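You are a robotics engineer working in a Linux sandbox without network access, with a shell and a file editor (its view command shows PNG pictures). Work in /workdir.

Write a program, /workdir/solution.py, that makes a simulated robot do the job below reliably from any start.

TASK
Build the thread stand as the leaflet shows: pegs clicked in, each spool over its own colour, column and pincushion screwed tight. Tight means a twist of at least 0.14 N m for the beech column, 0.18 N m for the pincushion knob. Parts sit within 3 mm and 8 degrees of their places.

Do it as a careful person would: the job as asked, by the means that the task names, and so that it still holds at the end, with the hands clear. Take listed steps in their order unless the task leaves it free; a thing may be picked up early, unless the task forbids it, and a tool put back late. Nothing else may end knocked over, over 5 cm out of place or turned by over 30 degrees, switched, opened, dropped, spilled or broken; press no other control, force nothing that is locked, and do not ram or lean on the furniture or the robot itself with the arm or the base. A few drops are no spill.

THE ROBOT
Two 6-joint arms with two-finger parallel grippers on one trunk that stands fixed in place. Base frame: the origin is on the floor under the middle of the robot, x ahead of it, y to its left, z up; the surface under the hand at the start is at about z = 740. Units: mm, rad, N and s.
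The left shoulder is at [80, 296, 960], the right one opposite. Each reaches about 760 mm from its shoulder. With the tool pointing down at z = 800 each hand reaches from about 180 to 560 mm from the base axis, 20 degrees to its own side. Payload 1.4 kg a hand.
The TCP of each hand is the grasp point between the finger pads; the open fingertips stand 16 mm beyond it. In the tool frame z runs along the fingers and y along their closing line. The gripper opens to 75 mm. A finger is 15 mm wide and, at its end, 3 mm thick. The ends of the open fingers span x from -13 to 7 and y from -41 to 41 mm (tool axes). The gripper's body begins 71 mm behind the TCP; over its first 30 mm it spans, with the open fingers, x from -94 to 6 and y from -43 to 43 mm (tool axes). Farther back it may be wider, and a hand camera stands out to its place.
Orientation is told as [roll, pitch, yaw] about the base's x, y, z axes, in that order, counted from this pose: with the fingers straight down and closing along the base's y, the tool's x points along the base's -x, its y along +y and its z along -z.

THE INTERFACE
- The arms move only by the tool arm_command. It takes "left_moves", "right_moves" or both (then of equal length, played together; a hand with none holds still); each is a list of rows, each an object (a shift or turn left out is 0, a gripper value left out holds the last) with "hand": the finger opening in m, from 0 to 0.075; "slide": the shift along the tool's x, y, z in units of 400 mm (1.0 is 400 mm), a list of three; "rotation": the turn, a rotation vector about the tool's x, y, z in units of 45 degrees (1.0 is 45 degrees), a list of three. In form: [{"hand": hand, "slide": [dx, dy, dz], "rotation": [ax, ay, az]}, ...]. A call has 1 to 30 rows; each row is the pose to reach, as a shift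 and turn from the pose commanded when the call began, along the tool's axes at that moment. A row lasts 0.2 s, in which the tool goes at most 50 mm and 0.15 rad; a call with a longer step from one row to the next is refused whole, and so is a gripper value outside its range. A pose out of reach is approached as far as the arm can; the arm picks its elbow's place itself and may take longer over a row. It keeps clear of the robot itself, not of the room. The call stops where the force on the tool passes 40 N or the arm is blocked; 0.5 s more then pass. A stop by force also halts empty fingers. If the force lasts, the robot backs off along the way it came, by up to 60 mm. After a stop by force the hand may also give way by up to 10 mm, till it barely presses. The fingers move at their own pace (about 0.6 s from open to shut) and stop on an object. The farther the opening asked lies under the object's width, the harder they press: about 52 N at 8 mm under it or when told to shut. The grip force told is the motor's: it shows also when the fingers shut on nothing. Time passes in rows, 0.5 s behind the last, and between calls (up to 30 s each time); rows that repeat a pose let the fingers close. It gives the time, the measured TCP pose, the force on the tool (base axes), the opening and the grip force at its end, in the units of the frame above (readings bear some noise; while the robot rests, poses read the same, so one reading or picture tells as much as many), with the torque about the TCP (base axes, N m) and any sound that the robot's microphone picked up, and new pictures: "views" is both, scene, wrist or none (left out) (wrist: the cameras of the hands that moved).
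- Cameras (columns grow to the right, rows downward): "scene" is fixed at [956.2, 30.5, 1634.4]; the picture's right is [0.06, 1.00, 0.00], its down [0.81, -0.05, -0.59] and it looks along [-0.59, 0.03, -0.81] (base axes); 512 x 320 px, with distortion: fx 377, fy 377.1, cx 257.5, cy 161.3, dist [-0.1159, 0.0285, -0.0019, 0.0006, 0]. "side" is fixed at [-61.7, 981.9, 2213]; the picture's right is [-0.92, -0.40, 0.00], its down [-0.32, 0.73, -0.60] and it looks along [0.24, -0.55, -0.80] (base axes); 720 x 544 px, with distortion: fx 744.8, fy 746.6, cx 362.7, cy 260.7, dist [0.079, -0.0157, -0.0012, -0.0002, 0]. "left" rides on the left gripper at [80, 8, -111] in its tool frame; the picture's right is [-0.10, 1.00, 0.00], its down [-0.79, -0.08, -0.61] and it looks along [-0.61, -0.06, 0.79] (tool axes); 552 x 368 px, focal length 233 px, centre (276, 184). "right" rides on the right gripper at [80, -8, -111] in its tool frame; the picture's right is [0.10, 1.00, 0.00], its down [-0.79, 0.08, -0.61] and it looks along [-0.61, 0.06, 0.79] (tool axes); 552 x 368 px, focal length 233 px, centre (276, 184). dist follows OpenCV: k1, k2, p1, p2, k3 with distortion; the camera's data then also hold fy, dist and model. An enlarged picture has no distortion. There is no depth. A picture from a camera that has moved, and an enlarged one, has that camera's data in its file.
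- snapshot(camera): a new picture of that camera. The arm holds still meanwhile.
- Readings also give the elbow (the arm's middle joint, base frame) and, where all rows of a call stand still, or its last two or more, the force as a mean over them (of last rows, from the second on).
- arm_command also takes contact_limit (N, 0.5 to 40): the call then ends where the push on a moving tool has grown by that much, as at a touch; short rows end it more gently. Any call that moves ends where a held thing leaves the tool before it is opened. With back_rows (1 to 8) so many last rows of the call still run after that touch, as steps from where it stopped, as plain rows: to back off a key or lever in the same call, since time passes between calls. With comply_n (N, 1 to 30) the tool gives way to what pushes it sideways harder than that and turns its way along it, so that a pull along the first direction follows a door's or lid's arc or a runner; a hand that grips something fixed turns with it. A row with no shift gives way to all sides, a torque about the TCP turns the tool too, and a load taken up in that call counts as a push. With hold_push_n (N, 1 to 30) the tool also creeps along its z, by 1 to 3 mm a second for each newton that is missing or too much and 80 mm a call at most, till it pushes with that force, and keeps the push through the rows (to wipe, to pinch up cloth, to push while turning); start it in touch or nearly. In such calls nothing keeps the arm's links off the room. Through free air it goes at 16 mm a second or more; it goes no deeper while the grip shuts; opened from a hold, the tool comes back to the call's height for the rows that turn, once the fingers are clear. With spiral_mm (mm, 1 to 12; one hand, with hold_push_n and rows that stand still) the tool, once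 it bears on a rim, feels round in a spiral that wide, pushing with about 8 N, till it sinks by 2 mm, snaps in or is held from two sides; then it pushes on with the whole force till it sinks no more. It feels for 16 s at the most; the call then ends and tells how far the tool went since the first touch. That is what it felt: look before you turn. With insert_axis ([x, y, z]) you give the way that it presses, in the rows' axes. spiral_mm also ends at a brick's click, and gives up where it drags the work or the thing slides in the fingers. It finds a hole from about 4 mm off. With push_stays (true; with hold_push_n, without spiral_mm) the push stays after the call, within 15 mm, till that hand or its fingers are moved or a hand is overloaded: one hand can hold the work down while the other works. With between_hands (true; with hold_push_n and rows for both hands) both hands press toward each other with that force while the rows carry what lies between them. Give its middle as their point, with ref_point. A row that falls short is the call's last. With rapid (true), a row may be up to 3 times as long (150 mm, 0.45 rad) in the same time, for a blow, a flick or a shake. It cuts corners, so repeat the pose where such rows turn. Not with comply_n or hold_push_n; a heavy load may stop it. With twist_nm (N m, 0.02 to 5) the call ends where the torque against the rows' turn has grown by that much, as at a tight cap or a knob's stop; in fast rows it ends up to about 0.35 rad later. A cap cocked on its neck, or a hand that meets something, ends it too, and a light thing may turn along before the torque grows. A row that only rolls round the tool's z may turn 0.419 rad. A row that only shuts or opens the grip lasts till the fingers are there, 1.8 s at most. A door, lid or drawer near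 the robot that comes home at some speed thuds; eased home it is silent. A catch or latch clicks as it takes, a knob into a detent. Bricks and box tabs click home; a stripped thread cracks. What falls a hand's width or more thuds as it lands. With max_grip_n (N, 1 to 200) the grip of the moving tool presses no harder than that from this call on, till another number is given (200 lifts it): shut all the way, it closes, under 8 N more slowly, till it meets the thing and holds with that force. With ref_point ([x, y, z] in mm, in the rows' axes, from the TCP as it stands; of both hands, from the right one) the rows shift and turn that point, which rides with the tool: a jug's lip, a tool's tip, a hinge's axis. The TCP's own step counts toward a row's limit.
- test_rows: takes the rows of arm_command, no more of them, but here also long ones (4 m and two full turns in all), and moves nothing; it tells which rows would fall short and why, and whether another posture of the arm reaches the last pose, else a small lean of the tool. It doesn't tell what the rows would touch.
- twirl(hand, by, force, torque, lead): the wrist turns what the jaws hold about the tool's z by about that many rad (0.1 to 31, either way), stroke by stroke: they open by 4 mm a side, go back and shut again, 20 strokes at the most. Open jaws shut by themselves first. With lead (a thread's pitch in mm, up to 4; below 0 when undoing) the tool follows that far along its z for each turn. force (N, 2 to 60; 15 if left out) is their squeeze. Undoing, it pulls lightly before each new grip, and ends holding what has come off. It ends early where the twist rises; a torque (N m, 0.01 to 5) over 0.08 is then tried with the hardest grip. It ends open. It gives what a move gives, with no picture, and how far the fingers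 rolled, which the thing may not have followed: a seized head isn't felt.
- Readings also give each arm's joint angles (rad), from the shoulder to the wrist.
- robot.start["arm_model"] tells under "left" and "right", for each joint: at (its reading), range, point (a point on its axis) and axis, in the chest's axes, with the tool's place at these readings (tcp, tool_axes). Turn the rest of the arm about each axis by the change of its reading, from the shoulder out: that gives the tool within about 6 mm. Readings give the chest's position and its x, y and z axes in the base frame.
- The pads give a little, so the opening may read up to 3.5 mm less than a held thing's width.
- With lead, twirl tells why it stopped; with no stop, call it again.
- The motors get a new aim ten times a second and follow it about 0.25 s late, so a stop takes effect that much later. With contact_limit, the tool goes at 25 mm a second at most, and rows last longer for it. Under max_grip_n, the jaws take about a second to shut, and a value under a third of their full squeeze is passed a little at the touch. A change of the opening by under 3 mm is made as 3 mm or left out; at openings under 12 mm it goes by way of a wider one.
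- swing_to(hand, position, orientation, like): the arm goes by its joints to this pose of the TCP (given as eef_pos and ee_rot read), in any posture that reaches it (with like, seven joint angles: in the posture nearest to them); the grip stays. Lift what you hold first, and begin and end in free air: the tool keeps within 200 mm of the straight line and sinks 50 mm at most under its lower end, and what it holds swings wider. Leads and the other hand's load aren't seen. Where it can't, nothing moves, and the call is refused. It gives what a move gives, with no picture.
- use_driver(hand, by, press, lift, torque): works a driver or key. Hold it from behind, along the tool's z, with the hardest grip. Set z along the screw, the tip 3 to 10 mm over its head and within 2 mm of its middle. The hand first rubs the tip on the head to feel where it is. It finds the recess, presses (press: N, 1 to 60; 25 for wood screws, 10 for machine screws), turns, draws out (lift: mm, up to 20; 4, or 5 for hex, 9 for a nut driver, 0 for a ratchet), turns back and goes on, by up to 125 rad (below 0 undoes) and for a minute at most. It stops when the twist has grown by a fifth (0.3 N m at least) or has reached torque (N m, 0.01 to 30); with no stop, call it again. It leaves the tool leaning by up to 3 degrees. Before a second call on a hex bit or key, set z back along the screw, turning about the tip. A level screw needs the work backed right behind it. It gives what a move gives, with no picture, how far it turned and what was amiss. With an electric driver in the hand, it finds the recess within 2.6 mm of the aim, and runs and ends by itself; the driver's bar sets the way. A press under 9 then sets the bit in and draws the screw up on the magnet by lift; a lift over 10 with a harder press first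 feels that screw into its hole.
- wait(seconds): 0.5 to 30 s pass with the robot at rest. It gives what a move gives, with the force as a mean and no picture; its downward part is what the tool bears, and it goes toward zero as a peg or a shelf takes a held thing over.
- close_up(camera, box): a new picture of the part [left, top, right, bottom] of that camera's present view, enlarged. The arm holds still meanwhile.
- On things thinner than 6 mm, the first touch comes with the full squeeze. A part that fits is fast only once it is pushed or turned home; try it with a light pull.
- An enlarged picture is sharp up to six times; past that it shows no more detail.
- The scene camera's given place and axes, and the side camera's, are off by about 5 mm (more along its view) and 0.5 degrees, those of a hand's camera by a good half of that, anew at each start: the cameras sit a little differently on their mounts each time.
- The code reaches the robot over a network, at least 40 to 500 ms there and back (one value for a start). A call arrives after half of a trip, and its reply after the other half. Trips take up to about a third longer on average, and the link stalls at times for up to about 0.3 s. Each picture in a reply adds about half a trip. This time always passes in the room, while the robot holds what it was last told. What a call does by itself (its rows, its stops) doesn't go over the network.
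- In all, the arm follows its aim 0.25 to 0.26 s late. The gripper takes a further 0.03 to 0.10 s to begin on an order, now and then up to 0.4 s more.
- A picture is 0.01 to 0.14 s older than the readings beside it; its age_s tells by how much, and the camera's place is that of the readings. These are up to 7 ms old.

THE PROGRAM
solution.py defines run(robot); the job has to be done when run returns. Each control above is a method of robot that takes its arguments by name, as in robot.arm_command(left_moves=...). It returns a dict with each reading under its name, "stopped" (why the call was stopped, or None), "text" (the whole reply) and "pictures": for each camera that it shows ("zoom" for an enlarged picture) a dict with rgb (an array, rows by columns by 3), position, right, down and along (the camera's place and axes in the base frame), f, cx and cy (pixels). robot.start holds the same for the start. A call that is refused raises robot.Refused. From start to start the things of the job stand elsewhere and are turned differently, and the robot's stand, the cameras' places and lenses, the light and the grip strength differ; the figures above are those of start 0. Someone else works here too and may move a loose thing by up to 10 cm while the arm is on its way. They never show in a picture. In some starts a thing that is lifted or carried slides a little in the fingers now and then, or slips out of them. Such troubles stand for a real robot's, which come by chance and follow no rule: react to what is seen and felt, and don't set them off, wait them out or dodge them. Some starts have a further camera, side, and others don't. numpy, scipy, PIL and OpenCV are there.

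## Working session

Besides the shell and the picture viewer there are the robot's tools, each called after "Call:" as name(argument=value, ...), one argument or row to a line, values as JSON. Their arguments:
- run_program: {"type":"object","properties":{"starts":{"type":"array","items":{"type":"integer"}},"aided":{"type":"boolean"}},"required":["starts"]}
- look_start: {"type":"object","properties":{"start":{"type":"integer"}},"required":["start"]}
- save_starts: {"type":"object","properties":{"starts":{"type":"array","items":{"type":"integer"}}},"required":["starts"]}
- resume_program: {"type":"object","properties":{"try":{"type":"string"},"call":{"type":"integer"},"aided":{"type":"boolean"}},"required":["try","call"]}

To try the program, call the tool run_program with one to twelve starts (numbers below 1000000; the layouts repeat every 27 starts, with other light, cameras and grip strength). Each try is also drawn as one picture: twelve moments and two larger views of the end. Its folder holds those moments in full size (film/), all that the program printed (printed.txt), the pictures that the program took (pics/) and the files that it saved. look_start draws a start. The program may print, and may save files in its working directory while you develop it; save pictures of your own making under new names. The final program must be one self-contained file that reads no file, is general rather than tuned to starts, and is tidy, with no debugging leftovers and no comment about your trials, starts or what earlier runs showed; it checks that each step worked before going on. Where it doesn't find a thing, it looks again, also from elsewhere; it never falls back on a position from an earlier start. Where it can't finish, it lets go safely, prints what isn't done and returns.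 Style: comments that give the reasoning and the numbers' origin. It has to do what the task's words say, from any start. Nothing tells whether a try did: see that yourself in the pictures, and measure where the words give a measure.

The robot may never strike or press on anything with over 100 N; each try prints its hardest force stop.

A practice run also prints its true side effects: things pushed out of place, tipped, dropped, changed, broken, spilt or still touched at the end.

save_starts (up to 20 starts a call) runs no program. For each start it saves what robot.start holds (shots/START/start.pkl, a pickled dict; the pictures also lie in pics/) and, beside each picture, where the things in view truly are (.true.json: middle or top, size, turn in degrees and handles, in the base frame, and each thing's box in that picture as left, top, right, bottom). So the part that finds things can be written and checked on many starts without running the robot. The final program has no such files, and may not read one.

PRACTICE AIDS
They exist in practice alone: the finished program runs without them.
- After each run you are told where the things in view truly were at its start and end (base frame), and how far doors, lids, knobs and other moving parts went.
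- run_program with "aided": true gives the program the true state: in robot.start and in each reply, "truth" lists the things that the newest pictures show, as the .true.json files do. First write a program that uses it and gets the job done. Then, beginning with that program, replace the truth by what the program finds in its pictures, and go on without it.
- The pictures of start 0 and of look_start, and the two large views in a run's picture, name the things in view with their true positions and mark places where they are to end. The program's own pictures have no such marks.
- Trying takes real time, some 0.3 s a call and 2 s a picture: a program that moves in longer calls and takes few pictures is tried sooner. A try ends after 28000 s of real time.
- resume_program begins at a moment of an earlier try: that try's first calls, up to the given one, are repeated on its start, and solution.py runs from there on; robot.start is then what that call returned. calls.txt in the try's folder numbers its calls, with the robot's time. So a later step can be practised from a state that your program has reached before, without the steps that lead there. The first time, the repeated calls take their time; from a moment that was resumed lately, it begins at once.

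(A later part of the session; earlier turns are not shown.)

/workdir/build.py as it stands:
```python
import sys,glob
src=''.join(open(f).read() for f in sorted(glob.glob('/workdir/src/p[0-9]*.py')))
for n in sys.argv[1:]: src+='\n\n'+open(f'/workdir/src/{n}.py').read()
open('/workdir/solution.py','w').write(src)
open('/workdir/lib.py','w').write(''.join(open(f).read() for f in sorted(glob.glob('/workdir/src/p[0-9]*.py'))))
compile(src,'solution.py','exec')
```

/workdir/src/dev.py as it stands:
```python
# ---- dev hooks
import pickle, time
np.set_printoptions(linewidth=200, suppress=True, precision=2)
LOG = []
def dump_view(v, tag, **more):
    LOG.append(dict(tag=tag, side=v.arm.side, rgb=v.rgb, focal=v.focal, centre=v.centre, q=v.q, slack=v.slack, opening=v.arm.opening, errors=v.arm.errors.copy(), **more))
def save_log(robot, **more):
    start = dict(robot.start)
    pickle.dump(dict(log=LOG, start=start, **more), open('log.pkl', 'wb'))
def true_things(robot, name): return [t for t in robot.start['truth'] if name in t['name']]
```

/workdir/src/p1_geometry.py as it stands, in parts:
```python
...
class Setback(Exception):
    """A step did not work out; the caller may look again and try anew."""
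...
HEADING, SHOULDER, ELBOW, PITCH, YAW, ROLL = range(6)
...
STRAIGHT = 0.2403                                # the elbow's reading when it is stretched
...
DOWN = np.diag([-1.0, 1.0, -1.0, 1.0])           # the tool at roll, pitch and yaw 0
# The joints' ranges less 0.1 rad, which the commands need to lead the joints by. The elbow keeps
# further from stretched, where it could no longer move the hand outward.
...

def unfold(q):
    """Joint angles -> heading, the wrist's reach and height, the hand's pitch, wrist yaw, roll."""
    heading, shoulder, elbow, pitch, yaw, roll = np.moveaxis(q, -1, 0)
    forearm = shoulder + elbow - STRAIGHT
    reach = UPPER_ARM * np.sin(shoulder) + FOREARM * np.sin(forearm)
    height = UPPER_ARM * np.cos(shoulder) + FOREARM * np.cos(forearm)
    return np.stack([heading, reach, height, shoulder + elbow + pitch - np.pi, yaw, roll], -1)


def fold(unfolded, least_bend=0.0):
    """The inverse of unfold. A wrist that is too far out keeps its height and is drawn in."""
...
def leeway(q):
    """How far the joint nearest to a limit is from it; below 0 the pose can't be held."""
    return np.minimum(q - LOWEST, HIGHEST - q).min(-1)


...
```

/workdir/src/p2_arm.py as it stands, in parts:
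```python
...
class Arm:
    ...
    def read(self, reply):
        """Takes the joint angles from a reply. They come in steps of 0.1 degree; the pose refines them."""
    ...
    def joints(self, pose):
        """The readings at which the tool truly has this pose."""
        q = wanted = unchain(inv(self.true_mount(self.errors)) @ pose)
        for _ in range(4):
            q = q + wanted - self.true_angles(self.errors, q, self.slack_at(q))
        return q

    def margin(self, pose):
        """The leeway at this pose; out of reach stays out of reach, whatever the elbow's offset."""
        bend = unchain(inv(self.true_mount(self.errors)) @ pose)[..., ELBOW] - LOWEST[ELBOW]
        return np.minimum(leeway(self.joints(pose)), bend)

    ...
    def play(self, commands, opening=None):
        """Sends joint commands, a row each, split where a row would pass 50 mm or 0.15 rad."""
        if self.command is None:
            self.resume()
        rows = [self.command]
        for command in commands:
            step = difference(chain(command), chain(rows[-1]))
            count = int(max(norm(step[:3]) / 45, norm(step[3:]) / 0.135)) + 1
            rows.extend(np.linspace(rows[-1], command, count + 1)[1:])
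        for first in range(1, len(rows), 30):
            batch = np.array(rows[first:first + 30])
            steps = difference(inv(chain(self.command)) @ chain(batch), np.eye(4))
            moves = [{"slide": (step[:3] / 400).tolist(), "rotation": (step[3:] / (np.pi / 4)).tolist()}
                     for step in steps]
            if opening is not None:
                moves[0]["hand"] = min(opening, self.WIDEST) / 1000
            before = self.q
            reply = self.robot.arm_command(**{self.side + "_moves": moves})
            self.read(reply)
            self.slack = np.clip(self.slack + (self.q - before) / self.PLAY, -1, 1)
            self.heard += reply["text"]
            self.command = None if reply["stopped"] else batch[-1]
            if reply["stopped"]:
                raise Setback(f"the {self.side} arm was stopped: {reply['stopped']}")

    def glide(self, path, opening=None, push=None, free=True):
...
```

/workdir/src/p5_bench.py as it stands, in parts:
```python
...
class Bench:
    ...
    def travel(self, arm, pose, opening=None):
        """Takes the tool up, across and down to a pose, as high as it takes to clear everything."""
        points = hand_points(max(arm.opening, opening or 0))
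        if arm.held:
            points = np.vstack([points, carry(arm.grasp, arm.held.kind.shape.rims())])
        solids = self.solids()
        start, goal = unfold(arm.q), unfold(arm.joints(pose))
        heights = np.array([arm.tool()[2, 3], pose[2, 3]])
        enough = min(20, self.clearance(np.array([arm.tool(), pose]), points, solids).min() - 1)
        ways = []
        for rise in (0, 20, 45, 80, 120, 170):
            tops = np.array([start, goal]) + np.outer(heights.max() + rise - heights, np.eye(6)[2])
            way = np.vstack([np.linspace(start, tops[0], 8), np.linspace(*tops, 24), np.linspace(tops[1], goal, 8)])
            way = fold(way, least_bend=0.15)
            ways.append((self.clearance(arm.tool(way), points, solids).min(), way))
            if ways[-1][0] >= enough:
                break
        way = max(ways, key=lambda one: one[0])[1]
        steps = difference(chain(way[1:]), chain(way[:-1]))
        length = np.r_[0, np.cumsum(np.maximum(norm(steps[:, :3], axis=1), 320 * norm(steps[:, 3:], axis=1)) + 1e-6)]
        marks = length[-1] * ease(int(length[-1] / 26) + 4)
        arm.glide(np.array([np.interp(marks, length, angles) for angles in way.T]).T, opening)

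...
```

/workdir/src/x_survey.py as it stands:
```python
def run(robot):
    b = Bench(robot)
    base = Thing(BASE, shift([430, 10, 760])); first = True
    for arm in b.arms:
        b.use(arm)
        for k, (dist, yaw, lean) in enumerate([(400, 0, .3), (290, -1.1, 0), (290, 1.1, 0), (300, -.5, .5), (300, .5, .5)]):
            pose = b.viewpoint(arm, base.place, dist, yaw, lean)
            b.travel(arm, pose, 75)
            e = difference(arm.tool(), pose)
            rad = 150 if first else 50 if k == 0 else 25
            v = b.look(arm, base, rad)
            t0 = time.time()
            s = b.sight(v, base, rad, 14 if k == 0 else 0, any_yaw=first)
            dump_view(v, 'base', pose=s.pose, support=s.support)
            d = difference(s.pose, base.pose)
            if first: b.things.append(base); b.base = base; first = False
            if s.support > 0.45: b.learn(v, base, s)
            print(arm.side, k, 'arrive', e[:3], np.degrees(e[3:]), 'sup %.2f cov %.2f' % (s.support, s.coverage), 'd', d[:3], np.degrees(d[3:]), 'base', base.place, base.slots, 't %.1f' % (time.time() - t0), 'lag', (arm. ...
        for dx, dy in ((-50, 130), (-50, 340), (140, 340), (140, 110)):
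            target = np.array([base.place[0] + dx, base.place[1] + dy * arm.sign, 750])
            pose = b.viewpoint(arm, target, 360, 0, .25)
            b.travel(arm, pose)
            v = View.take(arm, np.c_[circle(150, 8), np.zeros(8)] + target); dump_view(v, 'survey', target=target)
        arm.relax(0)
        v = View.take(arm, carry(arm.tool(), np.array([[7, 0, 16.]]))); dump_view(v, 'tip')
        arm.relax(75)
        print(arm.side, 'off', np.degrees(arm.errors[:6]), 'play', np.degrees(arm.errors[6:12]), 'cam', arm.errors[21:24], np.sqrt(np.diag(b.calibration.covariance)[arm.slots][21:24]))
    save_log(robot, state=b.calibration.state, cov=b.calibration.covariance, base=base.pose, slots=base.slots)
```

Call:
run_program(
  starts=[20],
  aided=true,
)

```text
start 20: the program ran to its end; ended at 84 s after 56 calls; force stops 0; side effects: none; picture: runs/010_start20/film.png
truly, at the start (base frame, mm): thread stand base middle [457.0, 24.0, 760.0], turned 64.0 degrees; cotton spool middle [523.0, -229.0, 764.0], turned -42.0 degrees; cotton spool middle [434.0, -203.0, 764.0], turned 147.0 degrees; cotton spool middle [460.0, -263.0, 764.0], turned -154.0 degrees; cotton spool middle [435.0, -316.0, 764.0], turned -72.0 degrees; cotton spool middle [371.0, -339.0, 764.0], turned -131.0 degrees; bobbin shelf middle [582.0, 279.0, 757.0], turned -65.0 degrees; pink bobbin middle [657.0, -39.0, 746.0], turned 93.0 degrees; pink bobbin middle [537.0, -362.0, 750.0], turned -104.0 degrees; pink bobbin middle [569.0, -250.0, 750.0], turned -67.0 degrees; beech column middle [585.0, 409.0, 796.0], turned -85.0 degrees; spool peg middle [385.0, 396.0, 780.0], turned -85.0 degrees; spool peg middle [393.0, 311.0, 780.0], turned -85.0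 degrees; spool peg middle [401.0, 227.0, 780.0], turned -85.0 degrees; spool peg middle [469.0, 363.0, 780.0], turned -85.0 degrees; spool peg middle [477.0, 274.0, 780.0], turned -85.0 degrees
truly, at the end (base frame, mm): thread stand base middle [457.0, 24.0, 760.0], turned 64.0 degrees; cotton spool middle [523.0, -229.0, 764.0], turned -42.0 degrees; cotton spool middle [434.0, -203.0, 764.0], turned 147.0 degrees; cotton spool middle [460.0, -263.0, 764.0], turned -154.0 degrees; cotton spool middle [435.0, -316.0, 764.0], turned -72.0 degrees; cotton spool middle [371.0, -339.0, 764.0], turned -131.0 degrees; bobbin shelf middle [582.0, 279.0, 757.0], turned -65.0 degrees; pink bobbin middle [657.0, -39.0, 746.0], turned 93.0 degrees; pink bobbin middle [537.0, -362.0, 750.0], turned -104.0 degrees; pink bobbin middle [569.0, -250.0, 750.0], turned -67.0 degrees; beech column middle [585.0, 409.0, 796.0], turned -85.0 degrees; spool peg middle [385.0, 396.0, 780.0], turned -85.0 degrees; spool peg middle [393.0, 311.0, 780.0], turned -85.0 degrees; spool peg middle [401.0, 227.0, 780.0], turned -85.0 degrees; spool peg middle [469.0, 363.0, 780.0], turned -85.0 degrees; spool peg middle [477.0, 274.0, 780.0], turned -85.0 degrees
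p 0.70 cov 1.00 d [26.92 25.06  1.44] [ 2.32 -1.12 44.33] base [458.58  19.01 760.02] [54 55 56 57] t 1.2 lag [11. 26. 27. 26. 20. 13.] [-10. -33. -26. -22. -20. -19.]
left 1 arrive [-38.62   5.83  80.08] [-0.59 -0.58 17.51] sup 0.71 cov 0.92 d [3.26 3.1  1.57] [0.03 0.28 0.67] base [463.99  20.9  760.04] [54 55 56 57] t 0.1 lag [18. 26. 43. 26. 20. 13.] [-10.  26. -26. -40. -32. -30.]
left 2 arrive [-3.4  79.28 77.52] [   2.73    6.32 -103.11] sup 0.71 cov 0.96 d [0.27 1.61 0.22] [-0.01  0.11 -0.21] base [461.66  18.23 760.07] [54 55 56 57] t 0.1 lag [18. 26. 50. 26. 32. 28.] [-17.  50. -26. -47. -32. -30.]
left 3 arrive [  5.26 -30.6   87.66] [ 16.72   4.79 -20.67] sup 0.71 cov 0.92 d [-0.09 -0.08 -0.12] [0.17 0.13 0.27] base [462.42  19.14 760.04] [54 55 56 57] t 0.1 lag [ 20. -29.  52.  26.  32.  34.] [-17.  50. -26. -50. -37. -30.]
left 4 arrive [46.48 40.74 87.56] [ 13.76  12.3  -72.41] sup 0.72 cov 0.92 d [0.34 0.43 0.12] [ 0.05  0.1  -0.43] base [462.12  17.29 760.04] [54 55 56 57] t 0.1 lag [ 20. -51.  53.  26.  37.  36.] [-20.  50. -26. -51. -37. -30.]
left off [-0.44  0.26 -0.52 -1.08 -0.9   0.95] play [-0.09 -0.03  0.    0.   -0.08  0.03] cam [-2.02  0.67  0.53] [1.89 2.05 2.42]
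right 0 arrive [-3.13  4.   -2.9 ] [ 0.71  1.41 -0.03] sup 0.77 cov 1.00 d [-5.64 26.8   5.3 ] [ 1.47 -0.89  5.78] base [464.99  20.85 760.  ] [54 55 56 57] t 0.1 lag [10. 27. 19. 26. 20. 16.] [-10. -31. -25. -23. -13. -19.]
right 1 arrive [-34.95 -70.68  85.02] [ 0.34  3.42 34.45] sup 0.76 cov 1.00 d [1.2  0.38 0.2 ] [ 0.15 -0.02  0.25] base [465.72  21.38 759.93] [54 55 56 57] t 0.1 lag [ 17.  27. -25.  26.  20.  16.] [-10.  27. -25. -40. -29. -30.]
right 2 arrive [-82.11 -24.84 116.51] [ -6.72   1.44 -64.86] sup 0.77 cov 1.00 d [-1.85 -3.45 -1.3 ] [-0.01  0.29 -0.35] base [464.31  19.16 759.98] [54 55 56 57] t 0.1 lag [ 17.  27. -24.  26.  32.  29.] [-17.  50. -25. -47. -29. -30.]
right 3 arrive [ 10.55 -63.12 124.03] [-7.82 15.91 20.38] sup 0.77 cov 1.00 d [0.59 0.38 0.34] [ 0.3   0.1  -0.14] base [464.67  19.49 760.01] [54 55 56 57] t 0.1 lag [ 20. -29.  23.  26.  32.  29.] [-17.  50. -25. -50. -36. -35.]
right 4 arrive [-35.31   4.16 123.58] [-14.21  10.96 -30.67] sup 0.77 cov 1.00 d [-0.34  0.11 -0.25] [0.16 0.09 0.08] base [464.29  19.22 759.97] [54 55 56 57] t 0.1 lag [ 20. -51.  41.  26.  37.  34.] [-20.  50. -25. -51. -36. -35.]
right off [-1.69 -0.31  2.17 -0.93  0.23 -2.14] play [-0.06  0.01  0.04  0.   -0.03  0.02] cam [-0.46 -1.82 -0.85] [2.22 2.27 2.42]
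```

```bash
cd /workdir && head -30 runs/010_start20/calls.txt; head -3 runs/010_start20/printed.txt; ls runs/010_start20
```

```text
1 0.9 s swing_to
2 6.8 s arm_command
3 7.9 s swing_to
4 14.2 s arm_command
5 14.6 s close_up
6 19.2 s arm_command
7 19.6 s close_up
8 21.0 s arm_command
9 22.8 s arm_command
10 23.2 s close_up
11 24.7 s arm_command
12 25.1 s close_up
13 26.4 s arm_command
14 26.8 s close_up
15 28.1 s arm_command
16 28.5 s close_up
17 29.8 s arm_command
18 31.6 s arm_command
19 32.0 s close_up
20 34.2 s arm_command
21 35.5 s arm_command
22 35.9 s close_up
23 37.6 s arm_command
24 39.9 s arm_command
25 40.2 s close_up
26 41.9 s arm_command
27 44.2 s arm_command
28 44.6 s close_up
29 46.0 s arm_command
30 48.3 s arm_command
left 0 arrive [-0.77 -4.88 -2.97] [-0.86  0.92  0.12] sup 0.70 cov 1.00 d [26.92 25.06  1.44] [ 2.32 -1.12 44.33] base [458.58  19.01 760.02] [54 55 56 57] t 1.2 lag [11. 26. 27. 26. 20. 13.] [-10. -33. -26. -22. -20. -19.]
left 1 arrive [-38.62   5.83  80.08] [-0.59 -0.58 17.51] sup 0.71 cov 0.92 d [3.26 3.1  1.57] [0.03 0.28 0.67] base [463.99  20.9  760.04] [54 55 56 57] t 0.1 lag [18. 26. 43. 26. 20. 13.] [-10.  26. -26. -40. -32. -30.]
left 2 arrive [-3.4  79.28 77.52] [   2.73    6.32 -103.11] sup 0.71 cov 0.96 d [0.27 1.61 0.22] [-0.01  0.11 -0.21] base [461.66  18.23 760.07] [54 55 56 57] t 0.1 lag [18. 26. 50. 26. 32. 28.] [-17.  50. -26. -47. -32. -30.]
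calls.txt
film
film.png
log.pkl
pics
printed.txt
solution.py
```

```bash
cd /workdir && cat >> src/dev.py <<'EOF'
class Spy:
    """logs every call's text (without the readings) to texts.txt"""
    def __init__(s, robot):
        s.r = robot; s.start = robot.start; s.Refused = robot.Refused; s.n = 0; s.f = open('texts.txt', 'w'); s.truth = robot.start.get('truth'); s.last = robot.start
    def __getattr__(s, name):
        def call(**kw):
            s.n += 1
            r = getattr(s.r, name)(**kw)
            if r.get('truth'): s.truth = r['truth']
            if 'clock' in r: s.last = r
            keep = [l for l in r['text'].split('\n') if not l.startswith(('left_', 'right_', 'chest', 'clock'))]
            rows = [len(v) for k, v in kw.items() if k.endswith('moves')]
            s.f.write(f"{s.n} {name} {rows} t={r.get('clock')} {r.get('stopped')} | {' | '.join(keep)}\n"); s.f.flush()
            return r
        return call
EOF
sed -i 's/    b = Bench(robot)/    robot = Spy(robot); b = Bench(robot)/' src/x_survey.py && sed 's/for arm in b.arms:/for arm in b.arms[:1]:/' src/x_survey.py > src/x_tmp.py && python3 build.py dev x_tmp
```

```text
(no output)
```

Call:
run_program(
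  starts=[20],
)

```text
start 20: the program ran to its end; ended at 50 s after 30 calls; force stops 0; side effects: none; picture: runs/011_start20/film.png
truly, at the start (base frame, mm): thread stand base middle [457.0, 24.0, 760.0], turned 64.0 degrees; cotton spool middle [523.0, -229.0, 764.0], turned -42.0 degrees; cotton spool middle [434.0, -203.0, 764.0], turned 147.0 degrees; cotton spool middle [460.0, -263.0, 764.0], turned -154.0 degrees; cotton spool middle [435.0, -316.0, 764.0], turned -72.0 degrees; cotton spool middle [371.0, -339.0, 764.0], turned -131.0 degrees; bobbin shelf middle [582.0, 279.0, 757.0], turned -65.0 degrees; pink bobbin middle [657.0, -39.0, 746.0], turned 93.0 degrees; pink bobbin middle [537.0, -362.0, 750.0], turned -104.0 degrees; pink bobbin middle [569.0, -250.0, 750.0], turned -67.0 degrees; beech column middle [585.0, 409.0, 796.0], turned -85.0 degrees; spool peg middle [385.0, 396.0, 780.0], turned -85.0 degrees; spool peg middle [393.0, 311.0, 780.0], turned -85.0 degrees; spool peg middle [401.0, 227.0, 780.0], turned -85.0 degrees; spool peg middle [469.0, 363.0, 780.0], turned -85.0 degrees; spool peg middle [477.0, 274.0, 780.0], turned -85.0 degrees
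truly, at the end (base frame, mm): thread stand base middle [457.0, 24.0, 760.0], turned 64.0 degrees; cotton spool middle [523.0, -229.0, 764.0], turned -42.0 degrees; cotton spool middle [434.0, -203.0, 764.0], turned 147.0 degrees; cotton spool middle [460.0, -263.0, 764.0], turned -154.0 degrees; cotton spool middle [435.0, -316.0, 764.0], turned -72.0 degrees; cotton spool middle [371.0, -339.0, 764.0], turned -131.0 degrees; bobbin shelf middle [582.0, 279.0, 757.0], turned -65.0 degrees; pink bobbin middle [657.0, -39.0, 746.0], turned 93.0 degrees; pink bobbin middle [537.0, -362.0, 750.0], turned -104.0 degrees; pink bobbin middle [569.0, -250.0, 750.0], turned -67.0 degrees; beech column middle [585.0, 409.0, 796.0], turned -85.0 degrees; spool peg middle [385.0, 396.0, 780.0], turned -85.0 degrees; spool peg middle [393.0, 311.0, 780.0], turned -85.0 degrees; spool peg middle [401.0, 227.0, 780.0], turned -85.0 degrees; spool peg middle [469.0, 363.0, 780.0], turned -85.0 degrees; spool peg middle [477.0, 274.0, 780.0], turned -85.0 degrees
left 0 arrive [-0.77 -4.88 -2.97] [-0.86  0.92  0.12] sup 0.70 cov 1.00 d [26.92 25.06  1.44] [ 2.32 -1.12 44.33] base [458.58  19.01 760.02] [54 55 56 57] t 1.4 lag [11. 26. 27. 26. 20. 13.] [-10. -33. -26. -22. -20. -19.]
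left 1 arrive [-38.29   5.93  79.81] [-0.76 -0.69 17.42] sup 0.71 cov 0.91 d [3.32 3.12 1.45] [0.02 0.23 0.53] base [463.61  20.93 760.05] [54 55 56 57] t 0.1 lag [18. 26. 43. 26. 20. 13.] [-10.  26. -26. -40. -32. -30.]
left 2 arrive [-5.09 79.83 77.5 ] [   2.63    6.66 -102.41] sup 0.71 cov 0.97 d [0.06 1.49 0.46] [ 0.02  0.13 -0.15] base [461.56  18.33 760.11] [54 55 56 57] t 0.1 lag [18. 26. 50. 26. 32. 28.] [-17.  50. -26. -47. -32. -30.]
left 3 arrive [  2.22 -29.    84.19] [ 16.91   5.72 -19.6 ] sup 0.71 cov 0.96 d [-0.17 -0.32  0.19] [0.11 0.07 0.26] base [462.7   19.63 760.08] [54 55 56 57] t 0.1 lag [ 20. -29.  52.  26.  32.  34.] [-17.  50. -26. -50. -37. -30.]
left 4 arrive [43.61 41.06 85.27] [ 13.45  13.05 -70.73] sup 0.71 cov 0.94 d [-0.7   0.8  -1.23] [ 0.14  0.26 -0.26] base [454.06   8.92 759.75] [54 55 56 57] t 0.1 lag [ 20. -51.  53.  26.  37.  36.] [-20.  50. -26. -51. -37. -30.]
left off [-1.34  0.27 -0.35 -1.19 -1.24  1.4 ] play [-0.09 -0.06  0.    0.   -0.07  0.  ] cam [-1.97  0.53  0.55] [1.92 2.08 2.42]
```

```bash
cd /workdir && head -14 runs/011_start20/texts.txt | cut -c1-500
```

```text
1 swing_to [] t=0.9 None | 
2 arm_command [25] t=6.8 None | right joints allow a turn about the tool's z of: [2.094, -2.094]
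3 swing_to [] t=7.9 None | 
4 arm_command [27] t=14.2 None | left joints allow a turn about the tool's z of: [2.094, -2.094]
5 close_up [] t=None None | 1.54 times; it has an f, cx and cy of its own
6 arm_command [23] t=19.5 None | left hand out of reach, approached as far as the arm can: row 12 (row 12: joint 4 at its end (1 is at the shoulder); short by 11.0 mm and 0.087 rad) | left joints allow a turn about the tool's z of: [1.222, 0.0]
7 close_up [] t=None None | 2.54 times; it has an f, cx and cy of its own
8 arm_command [30] t=21.2 None | left hand out of reach, approached as far as the arm can: row 1 (row 1: joint 4 at its end (1 is at the shoulder); short by 18.0 mm and 0.07 rad) | left joints allow a turn about the tool's z of: [1.222, 0.0]
9 arm_command [5] t=23.1 None | left joints allow a turn about the tool's z of: [1.222, -2.967]
10 close_up [] t=None None | 2.43 times; it has an f, cx and cy of its own
11 arm_command [29] t=24.9 None | left hand out of reach, approached as far as the arm can: row 1 (row 1: joint 4 at its end (1 is at the shoulder); short by 4.0 mm and 0.035 rad) | left joints allow a turn about the tool's z of: [1.222, 0.0]
12 close_up [] t=None None | 2.45 times; it has an f, cx and cy of its own
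13 arm_command [30] t=26.8 None | left hand out of reach, approached as far as the arm can: row 1 (row 1: joint 4 at its end (1 is at the shoulder); short by 25.0 mm and 0.122 rad) | left joints allow a turn about the tool's z of: [1.222, 0.0]
14 close_up [] t=None None | 2.47 times; it has an f, cx and cy of its own
```

```bash
cd /workdir && python3 - <<'EOF'
p='/workdir/src/p1_geometry.py'; s=open(p).read()
old=s[s.index("# The joints' ranges less"):s.index("def unfold")]
s=s.replace(old,'''# The joints' ranges. The heading is kept to the front and the elbow to its bent side.
LOWEST = np.array([-1.8, -1.52, STRAIGHT + 0.05, -1.52, -1.52, -2.04])
HIGHEST = np.array([1.8, 2.04, 3.03, 1.52, 1.52, 2.04])
# A pose keeps this far inside them, as the commands have to lead the joints. The elbow keeps further
# from stretched, where it could no longer move the hand outward.
RESERVE = np.array([0.08, 0.08, 0.2, 0.08, 0.08, 0.08])


''')
s=s.replace("return np.minimum(q - LOWEST, HIGHEST - q).min(-1)","return (np.minimum(q - LOWEST, HIGHEST - q) - RESERVE).min(-1)")
open(p,'w').write(s)
p='/workdir/src/p2_arm.py'; s=open(p).read()
s=s.replace("[..., ELBOW] - LOWEST[ELBOW]\n","[..., ELBOW] - (LOWEST + RESERVE)[ELBOW]\n")
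s=s.replace("        for command in commands:\n            step","        for command in np.clip(commands, LOWEST, HIGHEST):\n            step")
s=s.replace('''            self.command = None if reply["stopped"] else batch[-1]
            if reply["stopped"]:
                raise Setback(f"the {self.side} arm was stopped: {reply['stopped']}")
''','''            trouble = reply["stopped"] or ("out of reach" in reply["text"] and "out of reach")
            self.command = None if trouble else batch[-1]
            if trouble:
                raise Setback(f"the {self.side} arm was stopped: {trouble}")
''')
open(p,'w').write(s)
p='/workdir/src/p5_bench.py'; s=open(p).read()
s=s.replace("way = fold(way, least_bend=0.15)","way = np.clip(fold(way, least_bend=0.15), LOWEST + 0.05, HIGHEST - 0.05)")
open(p,'w').write(s)
EOF
sed -i "s/keep = \[l for l in r\['text'\].split('\\\\n') if not l.startswith(('left_', 'right_', 'chest', 'clock'))\]/keep = [l for l in r['text'].split('\\\\n') if not l.startswith(('left_', 'right_', 'chest', 'clock')) and 'allow a turn' not in l and 'of its own' not in l]/" src/dev.py; grep -n keep src/dev.py | head -1; python3 build.py dev x_survey
```

```text
21:            keep = [l for l in r['text'].split('\n') if not l.startswith(('left_', 'right_', 'chest', 'clock')) and 'allow a turn' not in l and 'of its own' not in l]
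```

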